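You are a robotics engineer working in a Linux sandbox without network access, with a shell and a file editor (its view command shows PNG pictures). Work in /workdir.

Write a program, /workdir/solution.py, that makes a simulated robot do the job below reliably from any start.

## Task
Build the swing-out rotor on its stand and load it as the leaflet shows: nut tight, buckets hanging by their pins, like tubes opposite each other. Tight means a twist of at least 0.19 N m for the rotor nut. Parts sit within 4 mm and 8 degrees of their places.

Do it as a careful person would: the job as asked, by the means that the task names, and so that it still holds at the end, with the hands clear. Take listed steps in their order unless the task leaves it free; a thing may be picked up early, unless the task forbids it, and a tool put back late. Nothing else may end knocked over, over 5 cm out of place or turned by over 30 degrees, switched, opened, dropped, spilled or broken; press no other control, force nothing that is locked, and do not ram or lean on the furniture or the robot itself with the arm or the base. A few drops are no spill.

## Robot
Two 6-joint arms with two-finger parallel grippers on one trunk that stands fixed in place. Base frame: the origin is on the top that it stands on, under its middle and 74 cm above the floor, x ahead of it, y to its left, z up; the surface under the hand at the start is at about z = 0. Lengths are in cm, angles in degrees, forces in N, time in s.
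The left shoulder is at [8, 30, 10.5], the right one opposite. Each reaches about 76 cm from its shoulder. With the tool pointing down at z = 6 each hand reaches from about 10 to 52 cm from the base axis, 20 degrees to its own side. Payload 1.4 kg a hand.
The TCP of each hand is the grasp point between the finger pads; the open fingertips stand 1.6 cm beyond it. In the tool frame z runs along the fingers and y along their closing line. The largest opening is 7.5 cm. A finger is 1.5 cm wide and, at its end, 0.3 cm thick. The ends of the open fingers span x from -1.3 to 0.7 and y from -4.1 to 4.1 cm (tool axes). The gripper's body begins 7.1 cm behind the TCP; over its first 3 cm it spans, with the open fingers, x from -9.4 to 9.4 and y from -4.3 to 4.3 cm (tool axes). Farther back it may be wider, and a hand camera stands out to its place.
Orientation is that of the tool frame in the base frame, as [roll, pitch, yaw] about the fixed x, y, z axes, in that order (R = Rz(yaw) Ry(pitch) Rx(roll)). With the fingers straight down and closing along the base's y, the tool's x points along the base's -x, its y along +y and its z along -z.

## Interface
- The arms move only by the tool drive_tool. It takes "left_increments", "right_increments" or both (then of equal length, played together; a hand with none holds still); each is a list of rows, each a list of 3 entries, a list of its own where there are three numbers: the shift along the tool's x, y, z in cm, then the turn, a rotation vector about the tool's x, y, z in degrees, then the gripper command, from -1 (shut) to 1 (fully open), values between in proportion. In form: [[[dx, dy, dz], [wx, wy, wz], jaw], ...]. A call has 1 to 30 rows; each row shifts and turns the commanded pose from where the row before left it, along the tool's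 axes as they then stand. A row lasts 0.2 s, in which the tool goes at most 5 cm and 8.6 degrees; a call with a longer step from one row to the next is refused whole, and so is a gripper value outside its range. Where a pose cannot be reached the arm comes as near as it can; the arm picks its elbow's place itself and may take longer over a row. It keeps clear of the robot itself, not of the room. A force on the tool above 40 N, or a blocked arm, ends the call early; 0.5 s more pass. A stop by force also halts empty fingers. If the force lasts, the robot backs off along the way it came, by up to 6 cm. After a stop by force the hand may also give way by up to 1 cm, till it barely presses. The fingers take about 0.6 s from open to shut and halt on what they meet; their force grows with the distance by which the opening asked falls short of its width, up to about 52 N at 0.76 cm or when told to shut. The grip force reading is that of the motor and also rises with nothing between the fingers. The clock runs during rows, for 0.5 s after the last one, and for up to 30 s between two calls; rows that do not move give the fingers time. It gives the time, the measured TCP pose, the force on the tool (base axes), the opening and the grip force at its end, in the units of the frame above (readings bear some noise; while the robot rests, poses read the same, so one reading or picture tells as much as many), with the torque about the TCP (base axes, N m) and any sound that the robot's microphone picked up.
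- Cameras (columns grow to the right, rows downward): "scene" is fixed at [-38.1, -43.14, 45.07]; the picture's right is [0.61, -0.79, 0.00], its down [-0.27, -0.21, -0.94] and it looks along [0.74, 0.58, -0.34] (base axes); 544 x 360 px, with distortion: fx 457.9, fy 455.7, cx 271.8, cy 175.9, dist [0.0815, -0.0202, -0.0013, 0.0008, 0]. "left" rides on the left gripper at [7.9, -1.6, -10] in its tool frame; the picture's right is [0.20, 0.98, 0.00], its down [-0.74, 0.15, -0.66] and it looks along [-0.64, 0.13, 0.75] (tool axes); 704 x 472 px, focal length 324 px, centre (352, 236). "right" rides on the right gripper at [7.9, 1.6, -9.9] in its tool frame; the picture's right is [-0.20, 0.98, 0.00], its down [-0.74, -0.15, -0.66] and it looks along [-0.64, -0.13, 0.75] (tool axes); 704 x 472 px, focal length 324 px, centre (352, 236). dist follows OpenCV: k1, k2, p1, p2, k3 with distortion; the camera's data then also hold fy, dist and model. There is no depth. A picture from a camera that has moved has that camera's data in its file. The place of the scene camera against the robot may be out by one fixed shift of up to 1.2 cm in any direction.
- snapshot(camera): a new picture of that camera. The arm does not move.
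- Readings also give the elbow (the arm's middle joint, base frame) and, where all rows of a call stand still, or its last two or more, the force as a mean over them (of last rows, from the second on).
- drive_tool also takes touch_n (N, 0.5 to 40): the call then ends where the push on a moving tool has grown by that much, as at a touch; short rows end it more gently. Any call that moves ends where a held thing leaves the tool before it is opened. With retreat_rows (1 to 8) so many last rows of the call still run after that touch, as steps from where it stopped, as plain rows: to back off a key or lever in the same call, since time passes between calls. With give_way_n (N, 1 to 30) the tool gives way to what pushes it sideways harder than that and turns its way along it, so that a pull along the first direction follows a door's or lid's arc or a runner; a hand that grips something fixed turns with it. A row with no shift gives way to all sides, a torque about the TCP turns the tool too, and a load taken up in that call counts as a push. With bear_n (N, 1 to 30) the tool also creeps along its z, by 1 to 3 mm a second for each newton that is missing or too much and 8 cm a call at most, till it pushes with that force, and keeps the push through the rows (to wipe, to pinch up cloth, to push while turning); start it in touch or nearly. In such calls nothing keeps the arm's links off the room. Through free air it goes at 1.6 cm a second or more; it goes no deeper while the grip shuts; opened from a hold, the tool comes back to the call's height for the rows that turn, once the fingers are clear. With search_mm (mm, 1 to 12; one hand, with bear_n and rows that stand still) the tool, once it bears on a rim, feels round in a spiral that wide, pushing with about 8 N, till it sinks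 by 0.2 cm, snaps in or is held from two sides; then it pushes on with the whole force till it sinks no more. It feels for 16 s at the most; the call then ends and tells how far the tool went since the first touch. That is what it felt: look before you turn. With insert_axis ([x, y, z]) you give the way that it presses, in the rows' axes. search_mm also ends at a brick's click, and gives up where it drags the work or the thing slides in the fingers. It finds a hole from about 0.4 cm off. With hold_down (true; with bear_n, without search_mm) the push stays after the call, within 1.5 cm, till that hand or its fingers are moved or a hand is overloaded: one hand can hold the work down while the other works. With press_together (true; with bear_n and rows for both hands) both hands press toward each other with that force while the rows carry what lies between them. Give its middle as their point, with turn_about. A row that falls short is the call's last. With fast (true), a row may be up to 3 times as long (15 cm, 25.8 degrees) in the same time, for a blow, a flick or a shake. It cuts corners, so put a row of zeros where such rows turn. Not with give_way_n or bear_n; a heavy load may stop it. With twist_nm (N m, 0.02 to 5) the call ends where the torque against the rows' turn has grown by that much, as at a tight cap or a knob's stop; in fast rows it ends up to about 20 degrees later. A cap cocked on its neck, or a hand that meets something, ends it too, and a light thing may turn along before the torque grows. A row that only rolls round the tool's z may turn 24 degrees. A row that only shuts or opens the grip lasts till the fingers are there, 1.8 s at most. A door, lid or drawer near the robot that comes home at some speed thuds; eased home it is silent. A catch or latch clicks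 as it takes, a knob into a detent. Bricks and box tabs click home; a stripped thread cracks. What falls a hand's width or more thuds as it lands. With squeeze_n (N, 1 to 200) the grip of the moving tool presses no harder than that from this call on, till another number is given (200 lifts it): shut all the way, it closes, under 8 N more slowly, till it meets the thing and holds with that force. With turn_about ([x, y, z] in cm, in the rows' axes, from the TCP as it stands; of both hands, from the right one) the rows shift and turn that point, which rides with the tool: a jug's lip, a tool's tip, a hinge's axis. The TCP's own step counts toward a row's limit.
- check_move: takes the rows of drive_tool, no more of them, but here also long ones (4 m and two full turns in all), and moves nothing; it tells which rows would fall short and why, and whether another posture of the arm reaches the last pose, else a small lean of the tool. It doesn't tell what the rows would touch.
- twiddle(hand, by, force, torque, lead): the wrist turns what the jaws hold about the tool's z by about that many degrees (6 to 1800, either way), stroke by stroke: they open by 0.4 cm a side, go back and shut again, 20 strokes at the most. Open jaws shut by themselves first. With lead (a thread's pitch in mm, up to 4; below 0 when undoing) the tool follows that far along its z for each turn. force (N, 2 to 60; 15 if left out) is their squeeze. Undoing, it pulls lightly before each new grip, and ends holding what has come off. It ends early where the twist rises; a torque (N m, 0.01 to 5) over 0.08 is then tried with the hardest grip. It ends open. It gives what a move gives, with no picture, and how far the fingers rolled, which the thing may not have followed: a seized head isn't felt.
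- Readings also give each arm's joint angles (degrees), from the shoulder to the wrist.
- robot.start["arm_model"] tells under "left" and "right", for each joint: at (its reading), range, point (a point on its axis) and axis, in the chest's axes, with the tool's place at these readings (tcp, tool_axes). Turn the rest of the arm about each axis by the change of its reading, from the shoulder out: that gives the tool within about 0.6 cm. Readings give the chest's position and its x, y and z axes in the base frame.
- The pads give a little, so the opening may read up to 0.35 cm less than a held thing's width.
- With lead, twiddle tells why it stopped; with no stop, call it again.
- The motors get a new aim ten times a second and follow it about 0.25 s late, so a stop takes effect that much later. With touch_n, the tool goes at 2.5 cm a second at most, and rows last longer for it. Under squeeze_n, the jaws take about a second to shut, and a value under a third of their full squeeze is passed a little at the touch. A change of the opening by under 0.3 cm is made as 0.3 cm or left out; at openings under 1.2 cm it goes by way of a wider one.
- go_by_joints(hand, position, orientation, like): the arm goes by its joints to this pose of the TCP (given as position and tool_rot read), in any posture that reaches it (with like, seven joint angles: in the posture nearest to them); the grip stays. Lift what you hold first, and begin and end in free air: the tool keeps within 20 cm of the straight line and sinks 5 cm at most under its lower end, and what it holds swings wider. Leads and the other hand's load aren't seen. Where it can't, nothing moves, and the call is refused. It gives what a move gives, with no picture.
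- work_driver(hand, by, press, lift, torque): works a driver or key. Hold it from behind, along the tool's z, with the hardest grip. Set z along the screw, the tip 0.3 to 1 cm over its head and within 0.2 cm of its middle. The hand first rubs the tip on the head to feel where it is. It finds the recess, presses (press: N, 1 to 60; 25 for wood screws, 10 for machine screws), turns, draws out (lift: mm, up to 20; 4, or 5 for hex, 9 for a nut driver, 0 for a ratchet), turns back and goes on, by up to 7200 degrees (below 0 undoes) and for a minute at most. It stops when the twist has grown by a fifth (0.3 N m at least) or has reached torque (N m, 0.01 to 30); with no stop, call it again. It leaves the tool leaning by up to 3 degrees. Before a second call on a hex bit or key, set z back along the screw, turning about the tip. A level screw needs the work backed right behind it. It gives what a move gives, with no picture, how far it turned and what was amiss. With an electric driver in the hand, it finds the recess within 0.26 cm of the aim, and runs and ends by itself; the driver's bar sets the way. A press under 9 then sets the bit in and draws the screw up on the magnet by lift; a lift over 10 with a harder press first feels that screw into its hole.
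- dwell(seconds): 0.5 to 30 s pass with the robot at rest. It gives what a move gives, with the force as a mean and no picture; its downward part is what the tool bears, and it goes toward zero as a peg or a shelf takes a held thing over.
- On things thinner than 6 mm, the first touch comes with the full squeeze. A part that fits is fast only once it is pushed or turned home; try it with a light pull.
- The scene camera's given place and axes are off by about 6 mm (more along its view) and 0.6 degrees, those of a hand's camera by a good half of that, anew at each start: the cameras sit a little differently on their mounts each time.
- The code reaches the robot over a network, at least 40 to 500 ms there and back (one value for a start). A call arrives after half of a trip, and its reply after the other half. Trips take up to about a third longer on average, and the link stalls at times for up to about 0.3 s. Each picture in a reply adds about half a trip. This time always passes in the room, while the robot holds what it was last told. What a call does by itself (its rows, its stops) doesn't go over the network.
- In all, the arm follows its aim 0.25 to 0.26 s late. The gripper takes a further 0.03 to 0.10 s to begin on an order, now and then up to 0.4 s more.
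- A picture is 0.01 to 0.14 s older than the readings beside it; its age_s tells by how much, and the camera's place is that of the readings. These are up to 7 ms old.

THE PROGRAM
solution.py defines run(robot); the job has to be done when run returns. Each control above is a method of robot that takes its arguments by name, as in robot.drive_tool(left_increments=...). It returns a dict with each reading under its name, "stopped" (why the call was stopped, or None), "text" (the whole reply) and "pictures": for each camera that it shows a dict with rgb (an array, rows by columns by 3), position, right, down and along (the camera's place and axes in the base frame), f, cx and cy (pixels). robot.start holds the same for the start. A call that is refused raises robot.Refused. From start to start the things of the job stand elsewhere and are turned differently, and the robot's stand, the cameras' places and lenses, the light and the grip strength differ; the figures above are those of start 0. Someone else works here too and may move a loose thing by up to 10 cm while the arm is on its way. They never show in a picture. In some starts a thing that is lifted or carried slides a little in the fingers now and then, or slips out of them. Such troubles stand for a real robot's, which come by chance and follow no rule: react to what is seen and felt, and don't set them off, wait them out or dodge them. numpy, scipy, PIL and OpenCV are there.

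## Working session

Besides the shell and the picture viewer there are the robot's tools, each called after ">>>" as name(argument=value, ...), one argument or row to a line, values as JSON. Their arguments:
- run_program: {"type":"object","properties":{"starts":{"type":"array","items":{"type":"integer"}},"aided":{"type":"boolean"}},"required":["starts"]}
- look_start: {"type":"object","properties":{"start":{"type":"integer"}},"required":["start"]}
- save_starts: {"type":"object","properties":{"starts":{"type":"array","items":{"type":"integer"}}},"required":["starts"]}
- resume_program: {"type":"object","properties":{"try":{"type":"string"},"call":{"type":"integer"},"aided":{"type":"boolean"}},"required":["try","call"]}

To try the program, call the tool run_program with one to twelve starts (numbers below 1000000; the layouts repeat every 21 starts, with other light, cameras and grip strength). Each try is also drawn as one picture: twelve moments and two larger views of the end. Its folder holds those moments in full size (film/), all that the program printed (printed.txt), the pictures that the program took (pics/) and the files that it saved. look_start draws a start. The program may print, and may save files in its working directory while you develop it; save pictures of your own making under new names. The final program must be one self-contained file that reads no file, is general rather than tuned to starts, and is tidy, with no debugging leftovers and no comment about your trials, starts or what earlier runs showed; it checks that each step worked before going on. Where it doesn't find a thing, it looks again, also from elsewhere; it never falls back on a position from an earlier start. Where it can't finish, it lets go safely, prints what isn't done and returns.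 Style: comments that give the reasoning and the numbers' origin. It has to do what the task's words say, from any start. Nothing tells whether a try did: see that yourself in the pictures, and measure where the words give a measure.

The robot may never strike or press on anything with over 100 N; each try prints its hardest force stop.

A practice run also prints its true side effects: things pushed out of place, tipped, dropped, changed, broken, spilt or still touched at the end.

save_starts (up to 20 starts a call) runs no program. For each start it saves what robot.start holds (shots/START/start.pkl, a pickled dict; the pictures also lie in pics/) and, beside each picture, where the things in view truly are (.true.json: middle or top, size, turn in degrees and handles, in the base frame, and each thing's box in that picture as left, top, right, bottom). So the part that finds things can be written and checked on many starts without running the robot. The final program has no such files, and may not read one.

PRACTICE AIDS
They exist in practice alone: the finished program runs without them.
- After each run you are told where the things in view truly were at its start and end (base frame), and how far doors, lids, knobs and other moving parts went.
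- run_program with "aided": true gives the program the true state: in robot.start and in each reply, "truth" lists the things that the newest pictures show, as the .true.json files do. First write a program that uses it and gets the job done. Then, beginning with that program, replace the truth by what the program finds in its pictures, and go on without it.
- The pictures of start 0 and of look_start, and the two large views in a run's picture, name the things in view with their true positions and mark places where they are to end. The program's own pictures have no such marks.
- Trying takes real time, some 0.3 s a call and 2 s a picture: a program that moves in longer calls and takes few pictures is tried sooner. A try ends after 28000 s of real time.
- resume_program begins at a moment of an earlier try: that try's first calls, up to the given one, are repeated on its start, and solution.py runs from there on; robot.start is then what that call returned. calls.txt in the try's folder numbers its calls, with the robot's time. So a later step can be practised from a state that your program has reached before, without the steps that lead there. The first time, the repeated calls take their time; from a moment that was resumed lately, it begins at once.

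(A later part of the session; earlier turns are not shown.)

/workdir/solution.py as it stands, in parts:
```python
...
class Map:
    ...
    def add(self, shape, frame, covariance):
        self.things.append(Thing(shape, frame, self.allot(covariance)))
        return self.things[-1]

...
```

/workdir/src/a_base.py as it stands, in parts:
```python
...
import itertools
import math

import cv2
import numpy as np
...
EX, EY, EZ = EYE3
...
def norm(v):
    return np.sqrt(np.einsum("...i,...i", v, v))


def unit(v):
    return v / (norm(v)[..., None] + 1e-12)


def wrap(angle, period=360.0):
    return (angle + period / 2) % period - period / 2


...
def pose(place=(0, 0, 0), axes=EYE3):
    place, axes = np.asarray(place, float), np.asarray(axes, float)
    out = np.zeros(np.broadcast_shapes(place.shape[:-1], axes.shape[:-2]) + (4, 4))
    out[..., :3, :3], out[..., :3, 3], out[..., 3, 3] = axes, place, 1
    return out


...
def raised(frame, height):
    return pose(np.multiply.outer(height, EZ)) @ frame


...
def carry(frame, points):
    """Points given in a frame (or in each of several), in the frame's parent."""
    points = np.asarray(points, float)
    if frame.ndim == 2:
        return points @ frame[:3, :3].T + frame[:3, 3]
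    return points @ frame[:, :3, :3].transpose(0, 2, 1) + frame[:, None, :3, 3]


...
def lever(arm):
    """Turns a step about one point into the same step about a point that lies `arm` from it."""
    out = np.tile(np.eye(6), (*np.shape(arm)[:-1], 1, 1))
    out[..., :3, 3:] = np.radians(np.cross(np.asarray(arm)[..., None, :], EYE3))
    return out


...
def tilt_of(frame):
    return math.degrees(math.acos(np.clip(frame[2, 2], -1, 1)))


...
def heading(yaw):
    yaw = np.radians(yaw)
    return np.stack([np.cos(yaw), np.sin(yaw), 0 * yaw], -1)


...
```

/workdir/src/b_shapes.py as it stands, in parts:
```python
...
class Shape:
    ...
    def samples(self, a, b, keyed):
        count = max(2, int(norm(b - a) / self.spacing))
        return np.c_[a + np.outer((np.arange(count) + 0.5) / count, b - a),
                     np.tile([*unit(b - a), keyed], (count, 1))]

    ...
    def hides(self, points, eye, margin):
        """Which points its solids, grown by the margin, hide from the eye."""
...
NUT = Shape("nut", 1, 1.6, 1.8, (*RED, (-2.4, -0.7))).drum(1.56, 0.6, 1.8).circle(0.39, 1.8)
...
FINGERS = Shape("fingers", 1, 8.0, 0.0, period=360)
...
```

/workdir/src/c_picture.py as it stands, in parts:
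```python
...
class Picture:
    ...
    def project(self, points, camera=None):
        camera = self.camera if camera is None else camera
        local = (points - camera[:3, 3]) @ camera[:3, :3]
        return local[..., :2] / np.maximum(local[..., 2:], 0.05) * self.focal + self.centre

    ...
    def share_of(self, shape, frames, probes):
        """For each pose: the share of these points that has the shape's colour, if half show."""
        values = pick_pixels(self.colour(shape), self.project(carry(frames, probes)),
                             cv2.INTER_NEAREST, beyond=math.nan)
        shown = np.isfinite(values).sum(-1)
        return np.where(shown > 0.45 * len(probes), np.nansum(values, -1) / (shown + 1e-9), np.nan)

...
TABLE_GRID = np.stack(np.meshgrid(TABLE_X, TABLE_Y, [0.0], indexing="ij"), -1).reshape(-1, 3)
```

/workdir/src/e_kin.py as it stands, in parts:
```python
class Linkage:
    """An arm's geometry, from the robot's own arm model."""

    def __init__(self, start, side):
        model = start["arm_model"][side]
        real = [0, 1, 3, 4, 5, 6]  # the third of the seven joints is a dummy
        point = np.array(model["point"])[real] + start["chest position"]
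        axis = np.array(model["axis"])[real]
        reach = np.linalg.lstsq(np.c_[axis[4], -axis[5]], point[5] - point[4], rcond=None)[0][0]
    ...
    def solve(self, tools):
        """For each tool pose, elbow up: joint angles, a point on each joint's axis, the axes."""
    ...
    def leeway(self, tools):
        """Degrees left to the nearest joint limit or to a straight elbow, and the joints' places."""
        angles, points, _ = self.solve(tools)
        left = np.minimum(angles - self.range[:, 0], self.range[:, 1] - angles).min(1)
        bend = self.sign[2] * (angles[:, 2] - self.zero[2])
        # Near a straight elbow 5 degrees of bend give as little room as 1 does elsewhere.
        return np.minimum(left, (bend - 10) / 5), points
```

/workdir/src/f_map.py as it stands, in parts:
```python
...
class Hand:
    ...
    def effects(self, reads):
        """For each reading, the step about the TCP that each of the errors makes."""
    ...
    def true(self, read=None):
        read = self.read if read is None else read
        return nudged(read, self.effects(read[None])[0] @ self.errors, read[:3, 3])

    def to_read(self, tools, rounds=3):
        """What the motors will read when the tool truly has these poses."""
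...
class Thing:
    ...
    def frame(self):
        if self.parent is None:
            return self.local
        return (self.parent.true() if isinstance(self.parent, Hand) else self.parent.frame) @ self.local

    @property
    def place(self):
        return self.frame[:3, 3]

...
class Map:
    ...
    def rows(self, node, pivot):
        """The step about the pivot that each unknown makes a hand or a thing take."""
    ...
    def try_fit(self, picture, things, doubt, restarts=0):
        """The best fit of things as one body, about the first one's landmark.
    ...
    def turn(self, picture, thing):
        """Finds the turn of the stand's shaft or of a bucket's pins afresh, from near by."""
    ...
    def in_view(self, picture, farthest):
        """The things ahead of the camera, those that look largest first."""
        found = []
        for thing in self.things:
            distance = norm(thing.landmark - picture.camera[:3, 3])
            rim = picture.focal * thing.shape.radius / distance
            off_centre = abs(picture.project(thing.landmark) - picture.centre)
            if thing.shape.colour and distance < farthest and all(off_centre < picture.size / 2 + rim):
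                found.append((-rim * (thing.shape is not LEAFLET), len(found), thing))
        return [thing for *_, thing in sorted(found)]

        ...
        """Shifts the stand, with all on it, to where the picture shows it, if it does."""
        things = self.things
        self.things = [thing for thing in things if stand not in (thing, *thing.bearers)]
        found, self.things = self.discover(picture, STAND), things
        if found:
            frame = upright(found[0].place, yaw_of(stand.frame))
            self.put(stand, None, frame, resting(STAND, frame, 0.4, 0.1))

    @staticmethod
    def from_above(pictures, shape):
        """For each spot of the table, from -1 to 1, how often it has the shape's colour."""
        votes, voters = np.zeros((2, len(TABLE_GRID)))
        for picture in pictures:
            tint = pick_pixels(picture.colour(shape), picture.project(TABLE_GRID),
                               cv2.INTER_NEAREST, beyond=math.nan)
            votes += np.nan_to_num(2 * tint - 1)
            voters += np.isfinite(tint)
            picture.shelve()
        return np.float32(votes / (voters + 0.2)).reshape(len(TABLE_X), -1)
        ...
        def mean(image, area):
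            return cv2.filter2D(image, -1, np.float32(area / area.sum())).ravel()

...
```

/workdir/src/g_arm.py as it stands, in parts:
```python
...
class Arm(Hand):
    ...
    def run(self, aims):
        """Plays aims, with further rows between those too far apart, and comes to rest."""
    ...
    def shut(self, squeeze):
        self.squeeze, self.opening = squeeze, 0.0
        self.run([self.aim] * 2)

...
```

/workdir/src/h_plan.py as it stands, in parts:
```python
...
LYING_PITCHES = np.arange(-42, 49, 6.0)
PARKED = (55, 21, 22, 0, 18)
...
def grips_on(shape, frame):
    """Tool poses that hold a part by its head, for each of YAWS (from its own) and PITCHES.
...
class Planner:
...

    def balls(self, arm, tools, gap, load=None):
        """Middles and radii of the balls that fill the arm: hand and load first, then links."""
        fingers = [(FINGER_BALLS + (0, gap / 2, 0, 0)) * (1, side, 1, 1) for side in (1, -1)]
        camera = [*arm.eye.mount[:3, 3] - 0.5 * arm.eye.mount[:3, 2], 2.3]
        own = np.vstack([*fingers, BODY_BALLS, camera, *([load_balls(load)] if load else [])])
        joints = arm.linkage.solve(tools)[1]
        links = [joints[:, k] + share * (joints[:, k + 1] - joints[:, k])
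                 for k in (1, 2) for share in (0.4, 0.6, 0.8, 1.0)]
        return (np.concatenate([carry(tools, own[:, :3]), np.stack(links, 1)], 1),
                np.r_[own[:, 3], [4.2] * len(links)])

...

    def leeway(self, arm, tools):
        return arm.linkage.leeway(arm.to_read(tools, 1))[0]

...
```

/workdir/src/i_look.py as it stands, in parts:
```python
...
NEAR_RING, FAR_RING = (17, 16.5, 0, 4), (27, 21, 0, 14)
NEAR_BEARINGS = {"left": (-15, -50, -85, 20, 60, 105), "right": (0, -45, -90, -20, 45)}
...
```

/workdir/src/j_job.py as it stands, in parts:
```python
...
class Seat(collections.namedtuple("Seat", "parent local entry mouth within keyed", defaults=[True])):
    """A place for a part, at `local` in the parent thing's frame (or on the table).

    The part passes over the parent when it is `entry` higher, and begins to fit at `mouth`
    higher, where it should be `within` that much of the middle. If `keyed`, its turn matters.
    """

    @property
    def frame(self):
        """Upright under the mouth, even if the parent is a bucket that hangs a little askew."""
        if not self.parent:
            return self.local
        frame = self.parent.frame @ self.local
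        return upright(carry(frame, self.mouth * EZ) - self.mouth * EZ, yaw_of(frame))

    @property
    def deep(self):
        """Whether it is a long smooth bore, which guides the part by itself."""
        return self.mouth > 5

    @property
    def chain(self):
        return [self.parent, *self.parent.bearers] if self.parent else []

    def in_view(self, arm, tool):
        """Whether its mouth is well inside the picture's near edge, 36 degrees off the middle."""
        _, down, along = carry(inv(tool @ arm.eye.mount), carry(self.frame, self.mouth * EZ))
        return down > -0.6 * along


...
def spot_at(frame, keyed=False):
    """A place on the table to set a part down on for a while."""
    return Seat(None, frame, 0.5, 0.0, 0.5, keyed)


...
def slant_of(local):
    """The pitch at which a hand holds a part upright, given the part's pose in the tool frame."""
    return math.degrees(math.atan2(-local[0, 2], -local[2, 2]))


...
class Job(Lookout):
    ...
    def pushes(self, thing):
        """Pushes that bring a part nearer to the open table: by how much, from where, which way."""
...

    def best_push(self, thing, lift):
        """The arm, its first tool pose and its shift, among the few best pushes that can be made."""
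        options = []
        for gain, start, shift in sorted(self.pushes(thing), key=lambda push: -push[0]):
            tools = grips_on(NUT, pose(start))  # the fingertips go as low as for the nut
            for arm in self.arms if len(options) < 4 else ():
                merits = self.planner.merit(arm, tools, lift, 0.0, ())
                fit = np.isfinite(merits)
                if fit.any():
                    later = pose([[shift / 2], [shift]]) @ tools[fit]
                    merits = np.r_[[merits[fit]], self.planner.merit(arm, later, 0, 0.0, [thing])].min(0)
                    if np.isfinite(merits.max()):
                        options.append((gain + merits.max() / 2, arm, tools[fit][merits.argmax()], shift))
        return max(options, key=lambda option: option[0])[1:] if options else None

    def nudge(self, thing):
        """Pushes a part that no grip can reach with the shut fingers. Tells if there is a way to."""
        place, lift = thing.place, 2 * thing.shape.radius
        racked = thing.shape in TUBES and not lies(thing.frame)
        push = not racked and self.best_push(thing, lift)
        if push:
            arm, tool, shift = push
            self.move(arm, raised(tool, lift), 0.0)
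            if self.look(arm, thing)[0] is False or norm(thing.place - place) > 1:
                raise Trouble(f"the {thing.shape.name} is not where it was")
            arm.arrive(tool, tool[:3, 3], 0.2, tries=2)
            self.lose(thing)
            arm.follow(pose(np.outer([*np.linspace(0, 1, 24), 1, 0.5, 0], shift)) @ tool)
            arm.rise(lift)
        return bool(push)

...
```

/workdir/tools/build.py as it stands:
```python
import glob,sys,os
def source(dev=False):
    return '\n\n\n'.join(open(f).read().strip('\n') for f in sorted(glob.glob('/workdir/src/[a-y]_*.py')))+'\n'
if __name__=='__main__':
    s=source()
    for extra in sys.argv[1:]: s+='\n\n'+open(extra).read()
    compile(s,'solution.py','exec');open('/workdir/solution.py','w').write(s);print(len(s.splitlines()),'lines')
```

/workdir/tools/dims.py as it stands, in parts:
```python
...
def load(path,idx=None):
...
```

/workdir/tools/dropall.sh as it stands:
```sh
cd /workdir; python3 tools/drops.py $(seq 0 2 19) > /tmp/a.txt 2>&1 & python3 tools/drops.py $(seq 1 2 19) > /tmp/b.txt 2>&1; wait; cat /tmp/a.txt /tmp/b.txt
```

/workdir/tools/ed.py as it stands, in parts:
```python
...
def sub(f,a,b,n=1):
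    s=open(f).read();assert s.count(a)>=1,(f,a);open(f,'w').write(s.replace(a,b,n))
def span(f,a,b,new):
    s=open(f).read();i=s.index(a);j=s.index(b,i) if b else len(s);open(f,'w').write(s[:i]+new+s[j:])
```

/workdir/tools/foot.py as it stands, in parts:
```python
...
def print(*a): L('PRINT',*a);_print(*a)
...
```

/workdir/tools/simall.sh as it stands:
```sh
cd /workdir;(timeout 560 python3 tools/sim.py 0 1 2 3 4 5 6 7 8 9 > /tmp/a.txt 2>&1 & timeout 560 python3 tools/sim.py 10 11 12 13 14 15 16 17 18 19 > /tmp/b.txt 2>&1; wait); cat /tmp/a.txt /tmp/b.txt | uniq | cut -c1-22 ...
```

```bash
cd /workdir && cat src/c_picture.py
```

```text
# ---------------------------------------------------------------------------- pictures

PIXEL_NOISE = 0.4  # of one edge sample; generous, as neighbours err alike
Fit = collections.namedtuple("Fit", "step info pull quality share count surprise merit")


def camera_pose(data):
    axes = np.array([data["right"], data["down"], data["along"]]).T
    return pose(data["position"], Rotation.from_matrix(axes).as_matrix())


def pick_pixels(image, pixels, interpolation=cv2.INTER_LINEAR, beyond=None):
    """The image's values at pixels of any array shape."""
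    flat = np.clip(pixels, -9, 9000).astype(np.float32).reshape(-1, 2)
    grid = np.resize(flat, (len(flat) // 512 + 1, 512, 2))  # remap() takes no long rows
    border = cv2.BORDER_REPLICATE if beyond is None else cv2.BORDER_CONSTANT
    values = cv2.remap(image, grid, None, interpolation, None, border, beyond or 0)
    return values.reshape(-1, *image.shape[2:])[:len(flat)].reshape(pixels.shape[:-1]
                                                                    + image.shape[2:])


class Picture:
    """A hand camera's picture, with the means to measure parts in it."""

    def __init__(self, data, hand):
        self.hand, self.eye, self.gap = hand, hand.eye, hand.gap
        self.focal, self.centre = data["f"], np.array([data["cx"], data["cy"]]) - 0.5
        self.read = camera_pose(data) @ inv(self.eye.given_mount)
        self.camera = None  # its true pose, as the map has it
        self.rgb = np.asarray(data["rgb"], np.uint8)
        if np.any(data.get("dist", 0)):
            lens = np.array([[self.focal, 0, self.centre[0]], [0, self.focal, self.centre[1]], EZ])
            self.rgb = cv2.undistort(self.rgb, lens, np.array(data["dist"], float))
        self.size = np.array(self.rgb.shape[1::-1])
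        self.grain = max(1.5, 4 * float(np.median(norm(self.slope[::4, ::4]))))
        self.some_tones = self.tone[::6, ::6].copy()
        self.table_tone = None
        self.colours = {}
        self.mask = np.zeros(self.size[::-1], np.uint8)

    def image(self):
        """The root evens out the grain between dark and bright parts."""
        return cv2.GaussianBlur(np.sqrt(np.float32(self.rgb) * 255), (0, 0), 0.7)

    def slope(self):
        """For each pixel, the gradient of the channel that changes most."""
        smooth = cv2.GaussianBlur(self.image, (0, 0), 1.0)
        slopes = [cv2.Sobel(smooth, -1, k, 1 - k, scale=1 / 8) for k in (1, 0)]
        strongest = (slopes[0] ** 2 + slopes[1] ** 2).argmax(2)[..., None]
        return np.dstack([np.take_along_axis(each, strongest, 2) for each in slopes])

    def tone(self):
        """For each pixel log(R/G), log(B/G) and log(G)."""
        red, green, blue = cv2.split(np.log(cv2.GaussianBlur(np.float32(self.rgb), (0, 0), 1.2) + 4))
        return np.dstack([red - green, blue - green, green])

    def shelve(self):
        """Frees the 25 MB that were worked out from the pixels, until they are needed again."""
        self.colours.clear()
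        for name in ("image", "slope", "tone"):
            vars(self).pop(name, None)

    def project(self, points, camera=None):
        camera = self.camera if camera is None else camera
        local = (points - camera[:3, 3]) @ camera[:3, :3]
        return local[..., :2] / np.maximum(local[..., 2:], 0.05) * self.focal + self.centre

    def mask_hand(self):
        """Marks the pixels that the hand itself covers."""
        mask = np.zeros(self.size[::-1], np.uint8)
        solids = [s for solid in FINGER_SOLIDS for s in on_fingers(solid, self.gap)]
        for solid in [*solids, list(itertools.product((-9, 0.3), (-4.4, 4.4), (-7.2, -10.5)))]:
            pixels = np.clip(self.project(np.array(solid), self.eye.mount), -4000, 4000)
            cv2.fillConvexPoly(mask, cv2.convexHull(pixels.round().astype(np.int32)), 1)
        self.mask = cv2.dilate(mask, np.ones((9, 9), np.uint8))
        self.mask[:3] = self.mask[-3:] = self.mask[:, :3] = self.mask[:, -3:] = 1

    def shows(self, pixels):
        return pick_pixels(self.mask, pixels, cv2.INTER_NEAREST, beyond=1) == 0

    def greenest(self):
        """The tint of the greener of the bright pixels: the table's, if it is in view."""
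        tones = self.some_tones[self.mask[::6, ::6] == 0]
        tones = tones[tones[:, 2] > np.percentile(tones[:, 2], 90) - 0.45]
        green = tones[:, 0] + tones[:, 1]
        return np.median(tones[green <= np.percentile(green, 15) + 0.04, :2], 0)

    def expose(self):
        """A camera's colour cast stays, while its exposure changes from picture to picture."""
        tones = self.some_tones[self.mask[::6, ::6] == 0]
        table = norm(tones[:, :2] - self.eye.table_tint) < 0.025
        light = np.median(tones[table, 2]) if table.mean() > 0.03 else np.percentile(tones[:, 2], 70)
        self.table_tone = np.r_[self.eye.table_tint, light]

    def colour(self, shape):
        """From 0 to 1, how much each pixel has the shape's colour; NaN where the hand is."""
        if shape not in self.colours:
            low, high = np.array(shape.colour, np.float32).T
            tone = self.tone - self.table_tone.astype(np.float32)
            within = np.minimum(tone - low, high - tone) / np.float32([0.02, 0.02, 0.1])
            within = np.minimum(np.minimum(within[..., 0], within[..., 1]), within[..., 2])
            self.colours[shape] = np.where(self.mask, np.nan, np.clip(within + 0.5, 0, 1))
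        return self.colours[shape]

    def share_of(self, shape, frames, probes):
        """For each pose: the share of these points that has the shape's colour, if half show."""
        values = pick_pixels(self.colour(shape), self.project(carry(frames, probes)),
                             cv2.INTER_NEAREST, beyond=math.nan)
        shown = np.isfinite(values).sum(-1)
        return np.where(shown > 0.45 * len(probes), np.nansum(values, -1) / (shown + 1e-9), np.nan)

    def colour_match(self, shape, frames):
        """For each pose: how much more of its colour is inside the outline than around it."""
        return self.share_of(shape, frames, shape.inside) - self.share_of(shape, frames, shape.outside)

    def outline(self, shape, frame, others=(), keyed=True):
        """The edge samples in view, some 3 pixels apart, and how many an unhidden part has."""
        eye = self.camera[:3, 3]
        own_eye = carry(inv(frame), eye)
        stride = 3 * norm(own_eye - shape.landmark) / self.focal / shape.spacing
        edges = shape.edges(own_eye)
        edges = edges[np.unique(np.arange(0, len(edges), max(stride, 1)).astype(int))]
        edges = edges[~shape.hides(edges[:, :3], own_eye, -0.025) & (edges[:, 6] <= keyed)]
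        points = carry(frame, edges[:, :3])
        seen = self.shows(self.project(points))
        for other, other_frame in others:
            back = inv(other_frame)
            seen[seen] = ~other.hides(carry(back, points[seen]), carry(back, eye), 0.06)
        return edges[seen], len(edges)

    def sides(self, shape, edges, frame, pixels):
        """For each edge sample, whether the part shows this far along its normal, and against it."""
        eye = carry(inv(frame), self.camera[:3, 3])
        way = edges[:, :3] - eye
        aside = pixels * norm(way)[:, None] / self.focal * unit(np.cross(way, edges[:, 3:6]))
        return shape.hides(eye + 3 * np.r_[way + aside, way - aside], eye, 0).reshape(2, -1).T

    def linearise(self, edges, frame, pivot):
        """Pixels and normals of edge samples, and how a step of the part moves them across."""
        points = carry(frame, edges[:, :3])
        pixels = self.project(points)
        along = unit(self.project(points + 0.01 * edges[:, 3:6] @ frame[:3, :3].T) - pixels)
        normals = along[:, ::-1] * (-1, 1)
        depth = np.maximum((points - self.camera[:3, 3]) @ self.camera[:3, 2], 1)
        push = np.c_[self.focal * normals, -(normals * (pixels - self.centre)).sum(1)]
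        push = push @ self.camera[:3, :3].T / depth[:, None]
        return pixels, normals, np.c_[push, np.radians(np.cross(points - pivot, push))]

    def find_edges(self, pixels, normals, reach):
        """Offset along the normal and strength of the edge that best matches each sample."""
        offsets = np.arange(-reach - 1, reach + 1.01, 0.5)
        line = pixels[:, None] + offsets[:, None] * normals[:, None]
        aside = 1.2 * normals[:, None, ::-1] * (-1, 1)
        profile = pick_pixels(self.image, np.array([line - aside, line, line + aside]),
                              cv2.INTER_CUBIC).mean(0)
        slope = np.sqrt(((profile[:, 2:] - profile[:, :-2]) ** 2).mean(2))
        before, here, after, offsets = slope[:, :-2], slope[:, 1:-1], slope[:, 2:], offsets[2:-2]
        here_is_peak = (here >= before) & (here > after) & (here > self.grain)
        merit = here_is_peak * np.sqrt(here) * np.exp(-0.5 * (offsets / (0.6 * reach)) ** 2)
        exact = offsets + 0.25 * (before - after) / np.minimum(before - 2 * here + after, -1e-6)
        best = np.arange(len(pixels)), merit.argmax(1)
        return exact[best] * here_is_peak[best], here[best] * here_is_peak[best]

    def best_shift(self, pixels, normals, reach):
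        """The shift in the picture that lays the samples on the most edges."""
        steps = np.arange(-reach, reach + 1, 2.0)
        shifts = np.stack(np.meshgrid(steps, steps), -1).reshape(-1, 2)
        few = slice(None, None, len(pixels) // 150 + 1)
        slopes = pick_pixels(self.slope, pixels[few] + shifts[:, None])
        across = abs((slopes * normals[few]).sum(-1))
        lengthwise = abs((slopes * normals[few, ::-1] * (-1, 1)).sum(-1))
        merit = np.clip(across - lengthwise, 0, 3 * self.grain).mean(1)
        return shifts[(merit * np.exp(-0.15 * (norm(shifts) / reach) ** 2)).argmax()]

    def outlines(self, parts, motion, rough):
        """The edge samples of several parts that are moved as one, where they are before it.

        Also tells their sides(), and the share of all samples that is in view.
        """
        found, shown, whole = [], 0, 0
        for shape, frame, others, keyed in parts:
            others = [(other, motion @ other_frame) for other, other_frame in others]
            edges, count = self.outline(shape, motion @ frame, others, keyed)
            shown += len(edges)
            whole += count * (0.65 if shape in TUBES else 1)  # a tube is mostly seen in a hole
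            close, sides = (self.sides(shape, edges, motion @ frame, each) for each in (0.25, 2.5))
            edges = np.c_[carry(frame, edges[:, :3]), edges[:, 3:6] @ frame[:3, :3].T, sides]
            # Inner edges are faint and would catch on the outline: those that run close beside it
            # always, and the others while the pose is rough.
            outer = ~close.all(1)
            few = rough and outer.sum() > len(outer) / 4 and shape not in (ROTOR, *TUBES)
            found.append(edges[outer if few else outer | sides.all(1)])
        edges = np.vstack(found)
        return edges, edges[:, 6:], shown / max(whole, 1)

    def colour_across(self, shape, pixels, normals, sides):
        """From -1 to 1, how well the shape's colour keeps to its own sides of these edge samples."""
        beside = pixels[:, None] + np.c_[[2.5, -2.5]] * normals[:, None]
        tint = pick_pixels(self.colour(shape), beside, cv2.INTER_NEAREST, beyond=math.nan)
        return (np.nansum((tint - 0.5) * (2 * sides - 1), 1) * sides.any(1)).mean()

    def fit(self, parts, pivot, spread, start=None):
        """Fits parts to the edges as one body, from a pose whose error has this covariance.

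        Each part is given as shape, pose, what may hide it, and whether its turn is known. The
        result's step about the pivot leads to the fitted pose; info and pull are the normal
        equations of the picture alone. None means that too little is in view.
        """
        prior = inv(spread + 1e-6 * np.eye(6))
        step = np.zeros(6) if start is None else start
        for stage, reach in enumerate((0, 6, 4, 3, 2, 2)):
            motion = nudged(np.eye(4), step, pivot)
            if stage in (0, 1, 3):
                edges, sides, share = self.outlines(parts, motion, stage < 3)
                if len(edges) < 16:
                    return None
            pixels, normals, moves = self.linearise(edges, motion, pivot + step[:3])
            if reach:
                offsets, strength = self.find_edges(pixels, normals, reach)
            else:
                doubt = math.sqrt(np.percentile(((moves @ spread) * moves).sum(1), 90))
                if doubt < 1.5:
                    continue
                far = min(3 * doubt // 2 * 2, 50 if start is None else 10)
                offsets = normals @ self.best_shift(pixels, normals, far)
                strength = np.full(len(edges), 0.3 * self.grain)
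            offsets = offsets + moves @ step
            centre = start if start is not None and stage < 2 else np.zeros(6)
            for _ in range(4):  # reweighted least squares, so that stray edges lose their say
                miss = offsets - moves @ step
                weight = np.minimum(strength / (4 * self.grain), 1) / PIXEL_NOISE ** 2
                weight = weight / (1 + (miss / (0.25 * reach)) ** 2) if reach else weight
                info, pull = (moves.T * weight) @ moves, (moves.T * weight) @ offsets
                step = np.linalg.solve(info + prior, pull + prior @ centre)
        matched = (strength > 0) & (abs(offsets - moves @ step) < 0.8)
        # Outlines count most, inner edges less, and those of a clear wall least.
        quality = np.average(matched, weights=np.interp(sides.sum(1), (0, 1, 2), (0.5, 2, 1)))
        # Like edges lie side by side on these parts; strength and colour tell the right ones.
        merit = 0.3 * quality + 0.7 * np.mean(matched * np.minimum(strength / (5 * self.grain), 1))
        if len(parts) == 1 and parts[0][0] in PARTS:
            merit += 0.35 * self.colour_across(parts[0][0], pixels, normals, sides)
        surprise = step @ prior @ step
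        return Fit(step, info, pull, quality, share, len(edges), surprise, merit - surprise / 200)

    def find_turn(self, shape, frame, others):
        """The turn at which the pins or the square shaft match; None where it is not clear."""
        turns = np.arange(0, shape.period, 2.5)
        merits = np.zeros(len(turns))
        # In pixels, the 0.8 mm by which a pin's tip may be off between two of these turns.
        blur = max(0.9, 0.08 * self.focal / norm(carry(frame, shape.landmark) - self.camera[:3, 3]))
        for k, turn in enumerate(turns):
            turned = frame @ upright((0, 0, 0), turn)
            edges = self.outline(shape, turned, others)[0]
            edges = edges[edges[:, 6] > 0]
            if len(edges):
                pixels, normals, _ = self.linearise(edges, turned, EZ)
                offsets, strength = self.find_edges(pixels, normals, round(2 * blur))
                merits[k] = np.sum(np.minimum(strength / (3 * self.grain), 1)
                                   * np.exp(-(offsets / blur) ** 2) - 0.25)
        best = merits.argmax()
        rival = merits[abs(wrap(turns - turns[best], shape.period)) > 14].max()
        return turns[best] if merits[best] > max(3, 1.4 * rival + 1) else None


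class Eye:
    """A hand camera's place on its gripper, which the open fingers' outline tells."""

    # The mounts are off by some 3 mm and 0.3 degrees.
    SPREAD = np.diag([0.35, 0.35, 0.35, 0.35, 0.35, 0.35]) ** 2

    def __init__(self, data, tool):
        self.given_mount = self.mount = inv(tool) @ camera_pose(data)
        self.info, self.pull = inv(self.SPREAD), np.zeros(6)
        self.table_tint = None

    def calibrate(self, picture):
        picture.camera = self.given_mount
        shift = lever(-self.given_mount[:3, 3])
        fit = picture.fit([(FINGERS, np.eye(4), (), True)], np.zeros(3), shift @ self.SPREAD @ shift.T)
        if fit and fit.quality > 0.5:
            self.info, self.pull = self.info + shift.T @ fit.info @ shift, self.pull + shift.T @ fit.pull
            step = shift @ np.linalg.solve(self.info, self.pull)
            self.mount = inv(nudged(np.eye(4), step, np.zeros(3))) @ self.given_mount


# The part of the table where the job's things may stand, in steps of 0.5 cm.
TABLE_X, TABLE_Y = np.arange(-12, 85, 0.5), np.arange(-58, 80, 0.5)
TABLE_GRID = np.stack(np.meshgrid(TABLE_X, TABLE_Y, [0.0], indexing="ij"), -1).reshape(-1, 3)
```

```bash
cd /workdir && awk 'length>100 {print FILENAME":"FNR": "length": "$0}' src/[a-j]_*.py; python3 -m pyflakes solution.py 2>&1 | head; python3 - <<'EOF'
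import re,collections
s=open('/workdir/solution.py').read()
w=collections.Counter(re.findall(r'[A-Za-z_]\w*',s))
import ast
t=ast.parse(s)
names=set()
for n in ast.walk(t):
    if isinstance(n,(ast.FunctionDef,ast.ClassDef)): names.add(n.name)
    if isinstance(n,ast.Name) and isinstance(n.ctx,ast.Store): names.add(n.id)
    if isinstance(n,ast.Attribute) and isinstance(n.ctx,ast.Store): names.add(n.attr)
    if isinstance(n,ast.arg): names.add(n.arg)
print([n for n in names if w[n]<2])
EOF
```

```text
src/b_shapes.py:83: 101:         """Tells how it looks when it has fallen over and lies on two rims, each (radius, height)."""
src/c_picture.py:57: 101:         red, green, blue = cv2.split(np.log(cv2.GaussianBlur(np.float32(self.rgb), (0, 0), 1.2) + 4))
src/c_picture.py:95: 101:         light = np.median(tones[table, 2]) if table.mean() > 0.03 else np.percentile(tones[:, 2], 70)
src/c_picture.py:117: 103:         return self.share_of(shape, frames, shape.inside) - self.share_of(shape, frames, shape.outside)
src/c_picture.py:135: 101:         """For each edge sample, whether the part shows this far along its normal, and against it."""
src/c_picture.py:200: 101:         """From -1 to 1, how well the shape's colour keeps to its own sides of these edge samples."""
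src/c_picture.py:282: 103:         fit = picture.fit([(FINGERS, np.eye(4), (), True)], np.zeros(3), shift @ self.SPREAD @ shift.T)
src/c_picture.py:284: 105:             self.info, self.pull = self.info + shift.T @ fit.info @ shift, self.pull + shift.T @ fit.pull
src/e_kin.py:53: 101:         """Degrees left to the nearest joint limit or to a straight elbow, and the joints' places."""
src/f_map.py:80: 104:         return (self.parent.true() if isinstance(self.parent, Hand) else self.parent.frame) @ self.local
src/f_map.py:165: 101:             rows[:, node.slot] = lever(pivot - node.true()[:3, 3]) @ node.effects(node.read[None])[0]
src/f_map.py:253: 102:                 loose = self.try_fit(picture, things, doubt + rows[:, slot] @ slack @ rows[:, slot].T,
src/f_map.py:293: 103:             if thing.shape.colour and distance < farthest and all(off_centre < picture.size / 2 + rim):
src/f_map.py:410: 103:             legible = (abs(norm(TABLE_GRID) - 70) < 18) & (unit(TABLE_GRID) @ heading(yaw + 90) > 0.68)
src/g_arm.py:8: 102:     SHAKE_AXES = unit(np.array(list(itertools.product((1, 2, 3), range(-3, 4), range(-3, 4))), float))
src/g_arm.py:122: 102:         """Comes down to a pose until the pivot, which rides with the tool, is that near its place."""
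src/g_arm.py:131: 104:             self.run([above, top, *swing, *raised(aim, self.DROP * np.array([0.7, 0.4, 0.2, 0.07, 0]))])
src/h_plan.py:9: 102:                       + [(-4.4, 0, -13, 3.5), (-4.4, 0, -17, 3.8), (-8, 0, -17, 3.5), (3, 0, -12, 2)])
src/h_plan.py:132: 103:         askew = np.degrees(np.arccos(np.clip((np.cross(tools[:, :3, 1], EZ) * outward).sum(1), -1, 1)))
src/h_plan.py:178: 102:             return [part.all() for part in np.split(good, np.cumsum([len(leg) for leg in legs])[:-1])]
src/i_look.py:13: 101:     """How a thing can have moved since it was seen last, in its own axes; the likelier way first."""
src/i_look.py:44: 103:             for k, posture in enumerate([*((b, *NEAR_RING) for b in NEAR_BEARINGS[arm.side]), PARKED]):
src/i_look.py:65: 102:         """Measures the known things in these pictures, and adds those of these kinds that are new."""
src/i_look.py:208: 101:         for arm, tool in views:  # the camera sees 47 by 36 degrees to a side; its hand hides the top
src/j_job.py:3: 101: class Seat(collections.namedtuple("Seat", "parent local entry mouth within keyed", defaults=[True])):
src/j_job.py:296: 101:         """The seat in the turn in which the held part is best brought there; None if it can't be."""
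src/j_job.py:442: 102:         off = carry(thing.local, thing.shape.landmark) - carry(thing.seat.local, thing.shape.landmark)
src/j_job.py:443: 103:         return max(norm(off[:2]), off[2]) < within and (thing.seat.deep or tilt_of(thing.local) < tilt)
src/j_job.py:446: 101:         """Spots in easy reach for the held part: to stand on, or to lie on, ready for a new grip."""
src/j_job.py:460: 102:         pitch = np.clip(wrap(slant_of(arm.load.local) + 90, 180), LYING_PITCHES[0], -LYING_PITCHES[0])
src/j_job.py:466: 105:             lying += [spot_at(pose(spot + middle, turn) @ pose(-shape.middle)) for turn in turns[across]]
src/j_job.py:520: 101:         """The arm, its first tool pose and its shift, among the few best pushes that can be made."""
src/j_job.py:529: 105:                     merits = np.r_[[merits[fit]], self.planner.merit(arm, later, 0, 0.0, [thing])].min(0)
src/j_job.py:531: 106:                         options.append((gain + merits.max() / 2, arm, tools[fit][merits.argmax()], shift))
src/j_job.py:535: 101:         """Pushes a part that no grip can reach with the shut fingers. Tells if there is a way to."""
python3.13: No module named pyflakes
[]
```

```bash
cd /workdir && mkdir -p old && cp -r src old/src_pre_tidy && cat > /tmp/e2.py <<'EOF'
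exec(open('/workdir/tools/ed.py').read())
sub('b_shapes.py','Tells how it looks when it has fallen over and lies on two rims, each (radius, height).','Tells how it looks when it lies on two rims, each given as (radius, height).')
sub('c_picture.py','''        red, green, blue = cv2.split(np.log(cv2.GaussianBlur(np.float32(self.rgb), (0, 0), 1.2) + 4))
''','''        smooth = cv2.GaussianBlur(np.float32(self.rgb), (0, 0), 1.2)
        red, green, blue = cv2.split(np.log(smooth + 4))
''')
sub('c_picture.py','''        light = np.median(tones[table, 2]) if table.mean() > 0.03 else np.percentile(tones[:, 2], 70)
''','''        lights = tones[:, 2]
        light = np.median(lights[table]) if table.mean() > 0.03 else np.percentile(lights, 70)
''')
sub('c_picture.py','''        return self.share_of(shape, frames, shape.inside) - self.share_of(shape, frames, shape.outside)
''','''        return (self.share_of(shape, frames, shape.inside)
                - self.share_of(shape, frames, shape.outside))
''')
sub('c_picture.py','For each edge sample, whether the part shows this far along its normal, and against it.','For each edge sample, whether the part shows this far along and against its normal.')
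sub('c_picture.py',"From -1 to 1, how well the shape's colour keeps to its own sides of these edge samples.","From -1 to 1, how well the shape's colour keeps to its own sides of these samples.")
sub('c_picture.py','''        fit = picture.fit([(FINGERS, np.eye(4), (), True)], np.zeros(3), shift @ self.SPREAD @ shift.T)
''','''        doubt = shift @ self.SPREAD @ shift.T
        fit = picture.fit([(FINGERS, np.eye(4), (), True)], np.zeros(3), doubt)
''')
sub('c_picture.py','''            self.info, self.pull = self.info + shift.T @ fit.info @ shift, self.pull + shift.T @ fit.pull
''','''            self.info += shift.T @ fit.info @ shift
            self.pull += shift.T @ fit.pull
''')
sub('e_kin.py','''"""Degrees left to the nearest joint limit or to a straight elbow, and the joints' places."""
        angles, points, _ = self.solve(tools)''','''"""For each tool pose, the degrees left to a joint's limit or to a straight elbow."""
        angles = self.solve(tools)[0]''')
sub('e_kin.py','return np.minimum(left, (bend - 10) / 5), points','return np.minimum(left, (bend - 10) / 5)')
sub('e_kin.py','class Linkage:','''# ---------------------------------------------------------------------------- the arms' geometry

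class Linkage:''')
sub('h_plan.py','''    def leeway(self, arm, tools):
        return arm.linkage.leeway(arm.to_read(tools, 1))[0]''','''    @staticmethod
    def leeway(arm, tools):
        return arm.linkage.leeway(arm.to_read(tools, 1))''')
sub('h_plan.py','''    def balls(self, arm, tools, gap, load=None):''','''    @staticmethod
    def balls(arm, tools, gap, load=None):''')
sub('f_map.py','''        if self.parent is None:
            return self.local
        return (self.parent.true() if isinstance(self.parent, Hand) else self.parent.frame) @ self.local
''','''        if isinstance(self.parent, Hand):
            return self.parent.true() @ self.local
        return self.parent.frame @ self.local if self.parent else self.local
''')
sub('f_map.py','''            rows[:, node.slot] = lever(pivot - node.true()[:3, 3]) @ node.effects(node.read[None])[0]
''','''            effects = node.effects(node.read[None])[0]
            rows[:, node.slot] = lever(pivot - node.true()[:3, 3]) @ effects
''')
sub('f_map.py','''                loose = self.try_fit(picture, things, doubt + rows[:, slot] @ slack @ rows[:, slot].T,
                                     24 * thorough)
''','''                more = rows[:, slot] @ slack @ rows[:, slot].T
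                loose = self.try_fit(picture, things, doubt + more, 24 * thorough)
''')
sub('f_map.py','''            off_centre = abs(picture.project(thing.landmark) - picture.centre)
            if thing.shape.colour and distance < farthest and all(off_centre < picture.size / 2 + rim):
''','''            off_centre = abs(picture.project(thing.landmark) - picture.centre) - rim
            if thing.shape.colour and distance < farthest and all(off_centre < picture.size / 2):
''')
sub('f_map.py','''            legible = (abs(norm(TABLE_GRID) - 70) < 18) & (unit(TABLE_GRID) @ heading(yaw + 90) > 0.68)
''','''            legible = ((abs(norm(TABLE_GRID) - 70) < 18)
                       & (unit(TABLE_GRID) @ heading(yaw + 90) > 0.68))
''')
sub('g_arm.py','SHAKE_AXES = unit(np.array(list(itertools.product((1, 2, 3), range(-3, 4), range(-3, 4))), float))','SHAKE_AXES = unit(np.mgrid[1:4, -3:4, -3:4].reshape(3, -1).T)')
sub('g_arm.py','Comes down to a pose until the pivot, which rides with the tool, is that near its place.','Comes down to a pose until the pivot, riding with the tool, is that near its place.')
sub('g_arm.py','''            self.run([above, top, *swing, *raised(aim, self.DROP * np.array([0.7, 0.4, 0.2, 0.07, 0]))])
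''','''            down = raised(aim, self.DROP * np.array([0.7, 0.4, 0.2, 0.07, 0]))
            self.run([above, top, *swing, *down])
''')
sub('h_plan.py','''                      + [(-4.4, 0, -13, 3.5), (-4.4, 0, -17, 3.8), (-8, 0, -17, 3.5), (3, 0, -12, 2)])
''','''                      + [(-4.4, 0, -13, 3.5), (-4.4, 0, -17, 3.8), (-8, 0, -17, 3.5),
                         (3, 0, -12, 2)])
''')
sub('h_plan.py','''        askew = np.degrees(np.arccos(np.clip((np.cross(tools[:, :3, 1], EZ) * outward).sum(1), -1, 1)))
        pitch = np.degrees(np.arccos(np.clip(-tools[:, 2, 2], -1, 1)))
''','''        cosines = (np.cross(tools[:, :3, 1], EZ) * outward).sum(1), -tools[:, 2, 2]
        askew, pitch = np.degrees(np.arccos(np.clip(cosines, -1, 1)))
''')
sub('h_plan.py','''            return [part.all() for part in np.split(good, np.cumsum([len(leg) for leg in legs])[:-1])]
''','''            return np.logical_and.reduceat(good, np.cumsum([0, *map(len, legs[:-1])]))
''')
sub('i_look.py','How a thing can have moved since it was seen last, in its own axes; the likelier way first.','How a thing can have moved since it was seen, in its own axes; the likelier way first.')
sub('i_look.py','''            for k, posture in enumerate([*((b, *NEAR_RING) for b in NEAR_BEARINGS[arm.side]), PARKED]):
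''','''            stops = [(bearing, *NEAR_RING) for bearing in NEAR_BEARINGS[arm.side]]
            for k, posture in enumerate([*stops, PARKED]):
''')
sub('i_look.py','Measures the known things in these pictures, and adds those of these kinds that are new.','Measures the known things in these pictures, and adds new ones of these kinds.')
sub('i_look.py','''        for arm, tool in views:  # the camera sees 47 by 36 degrees to a side; its hand hides the top
''','''        # The camera sees 47 by 36 degrees to each side, less what its own hand hides.
        for arm, tool in views:
''')
sub('j_job.py','''class Seat(collections.namedtuple("Seat", "parent local entry mouth within keyed", defaults=[True])):
''','''class Seat(typing.NamedTuple):
''')
sub('j_job.py','''If `keyed`, its turn matters.
    """
''','''If `keyed`, its turn matters.
    """

    parent: typing.Optional[Thing]
    local: np.ndarray
    entry: float
    mouth: float
    within: float
    keyed: bool = True
''')
sub('a_base.py','import math\n','import math\nimport typing\n')
sub('j_job.py',"The seat in the turn in which the held part is best brought there; None if it can't be.","The seat in the turn that suits the held part best; None if there is no such turn.")
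sub('j_job.py','''        off = carry(thing.local, thing.shape.landmark) - carry(thing.seat.local, thing.shape.landmark)
        return max(norm(off[:2]), off[2]) < within and (thing.seat.deep or tilt_of(thing.local) < tilt)
''','''        landmark = thing.shape.landmark
        off = carry(thing.local, landmark) - carry(thing.seat.local, landmark)
        straight = thing.seat.deep or tilt_of(thing.local) < tilt
        return straight and max(norm(off[:2]), off[2]) < within
''')
sub('j_job.py','Spots in easy reach for the held part: to stand on, or to lie on, ready for a new grip.','Spots in easy reach where the held part can stand or lie, ready for a new grip.')
sub('j_job.py','''        pitch = np.clip(wrap(slant_of(arm.load.local) + 90, 180), LYING_PITCHES[0], -LYING_PITCHES[0])
''','''        most = abs(LYING_PITCHES[0])
        pitch = np.clip(wrap(slant_of(arm.load.local) + 90, 180), -most, most)
''')
sub('j_job.py','''            lying += [spot_at(pose(spot + middle, turn) @ pose(-shape.middle)) for turn in turns[across]]
''','''            lying += map(spot_at, pose(spot + middle, turns[across]) @ pose(-shape.middle))
''')
span('j_job.py','    def best_push(self, thing, lift):','    def nudge(self, thing):','''    def best_push(self, thing, lift):
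        """The arm, first tool pose and shift of the best push, if one can be made."""
        options, merit = [], self.planner.merit
        for gain, start, shift in sorted(self.pushes(thing), key=lambda push: -push[0]):
            # The fingertips go as low as they do for the nut.
            tools = grips_on(NUT, pose(start)).reshape(-1, 4, 4)
            for arm in self.arms:
                merits = merit(arm, tools, lift, 0.0, ())
                for later in pose([shift / 2, shift]):
                    fit = np.isfinite(merits)
                    if fit.any():
                        merits[fit] = np.minimum(merits[fit],
                                                 merit(arm, later @ tools[fit], 0, 0.0, [thing]))
                if np.isfinite(merits.max()):
                    options.append((gain + merits.max() / 2, arm, tools[merits.argmax()], shift))
            if len(options) >= 4:
                break
        return max(options, key=lambda option: option[0])[1:] if options else None

''')
sub('j_job.py','Pushes a part that no grip can reach with the shut fingers. Tells if there is a way to.','Pushes a part that no grip can reach, with the fingers shut. Tells if it could.')
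EOF
cat tools/ed.py; python3 /tmp/e2.py; python3 tools/build.py; awk 'length>100 {print FILENAME":"FNR": "length": "$0}' src/[a-j]_*.py; grep -n "def nudge" -B4 -A3 src/j_job.py; grep -n "linkage.leeway" -r tools src | head
```

```text
import os;os.chdir('/workdir/src')
def sub(f,a,b,n=1):
    s=open(f).read();assert s.count(a)>=1,(f,a);open(f,'w').write(s.replace(a,b,n))
def span(f,a,b,new):
    s=open(f).read();i=s.index(a);j=s.index(b,i) if b else len(s);open(f,'w').write(s[:i]+new+s[j:])
2563 lines
544-            if len(options) >= 4:
545-                break
546-        return max(options, key=lambda option: option[0])[1:] if options else None
547-
548:    def nudge(self, thing):
549-        """Pushes a part that no grip can reach, with the fingers shut. Tells if it could."""
550-        place, lift = thing.place, 2 * thing.shape.radius
551-        racked = thing.shape in TUBES and not lies(thing.frame)
src/h_plan.py:121:        return arm.linkage.leeway(arm.to_read(tools, 1))
```

```bash
cd /workdir && bash tools/dropall.sh 2>&1 | cut -c1-130; bash tools/simall.sh | cut -c1-170 | head -5; python3 tools/smoke.py 2>&1 | tail -1
```

```text
ok 0.5 yellow tube [46. 18.] axis 35 near 3.2 bucket  yL48 rR48 rL54 pushL18 yL12* yL-30 3s
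ok 0.6 red tube [37. 10.] axis -15 near 0.9 rotor  rR48 yL48 pushL0 rL0* rL-30 4s
ok 2.7 sleeve [42.  6.] axis -25 near 2.9 rack  pushL11 pushL11 sR-18* sL18 2s
ok 2.9 red tube [30. 25.] axis -145 near 2.4 rotor  yL30 pushL42 rL-30* rL-30 3s
ok 2.10 yellow tube [27.  7.] axis 125 near 2.3 rotor  pushR42 yL0* yL-30 2s
FAIL 4.1 bucket [41. 10.] axis 105 near 0.6 rotor unreached bL18 bL18 bL36 3s
FAIL 4.6 sleeve [30. -0.] axis 135 near 0.8 rotor unreached sR24 sR42 3s
ok 4.9 yellow tube [45. 11.] axis -25 near 4.0 rotor  yL48 rR30(b43) rR48 pushL0 yL30* yL-36 3s
ok 10.9 yellow tube [ 44. -13.] axis -115 near 1.9 rack  yR30 rR24 rR42 pushR42 pushR-11 yR-36 3s
FAIL 12.7 red tube [19.  8.] axis 155 near 4.0 rotor no free way for the left arm  9s
FAIL 18.2 nut [31.  9.] axis 0 near 1.6 sleeve unreached pushL-12 pushR36 3s
[(('bucket', False), 1), (('bucket', True), 24), (('collar', True), 4), (('d tube', False), 1), (('d tube', True), 14), (('downs',
FAIL 1.7 yellow tube [33. -0.] axis -165 near 0.4 rotor unreached yR30(b37) rR30 rR42(b43) pushL-6 5s
FAIL 1.8 red tube [32. 13.] axis -5 near 0.2 bucket unreached yR30(b39) pushL-11 5s
ok 5.2 sleeve [29.  5.] axis 145 near 3.6 rotor  sL18 sL24 sR36 pushR48 sL-12* sL-30* sL18 4s
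FAIL 9.1 bucket [52. 17.] axis -75 near 3.5 leaflet unreached bL18 bL18 bL12 pushR48 4s
FAIL 9.3 yellow tube [45.  8.] axis -105 near 2.8 rotor unreached yL30(b44) rL30 rL36 2s
ok 11.8 sleeve [30. 18.] axis -95 near 1.8 stand  sL36 sL24 sL24 pushL42 sL-24* sL-18* sL18 4s
FAIL 11.11 yellow tube [42.  9.] axis 35 near 0.0 bucket unreached yL36 rL36 rL36 2s
ok 15.5 bucket [32. 22.] axis -175 near 3.4 rotor  pushL-6 bL-30* bL-36* bL12 2s
[(('bucket', False), 1), (('bucket', True), 24), (('collar', True), 3), (('d tube', False), 1), (('d tube', True), 13), (('downs',
0 [35. 19.] [] cL6 rL6 wL36 nL6 Tl12/140 bL18 bL12 bL12 bL12 sL18 sL18 sL18 sR0* sL18 yL42 rR48 rL54 yL48 6s
1 [28.  6.] [] cL6 rL6 wR18 nR18 Tl12/130 bL18 bL12 bL12 bL12 sL18 sR18 sL24 sR24(b44) yR30(b37) rR30 rR42(b43) yR30(b39) 4s
2 [33. 16.] [] cL6 rL6 wL12 nL6 Tl6/110 bL18 bL12 bL12 bL12 sL18 sL18 sL18 sR42 yL30 rL30 rL42 yL30 6s
3 [31. 18.] [] cL36 rL6 wL6 nL6 Tl6/130 bL12 bL12 bL12 bL18 sL18 sL18 sL18 sL18 yL30 rR42(b42) rL54 yL42 5s
4 [33.  8.] [] cR24 rL12 wL6 nR24 Tl12/120 bL18 bL18 bL12 bL30 sL24 sL18 sL36 sR24(b40) yL42 rR30(b43) rR48 yR30(b35) 5s
Given up: too much has gone wrong. Not done: 1 x collar, 1 x rotor, 1 x washer, 1 x nut, 4 x bucket, 4 x sleeve, 2 x red tube, 2 x yellow tube, tightening the nut.
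```

```bash
cd /workdir && python3 tools/build.py && rm -rf old/src_v1 && cp -r src old/src_v1 && cp solution.py old/solution_v1.py && df -h /workdir | tail -1 && du -sh runs
```

```text
2563 lines
/dev/vda        252G   15G   67G  19% /
14G	runs
```

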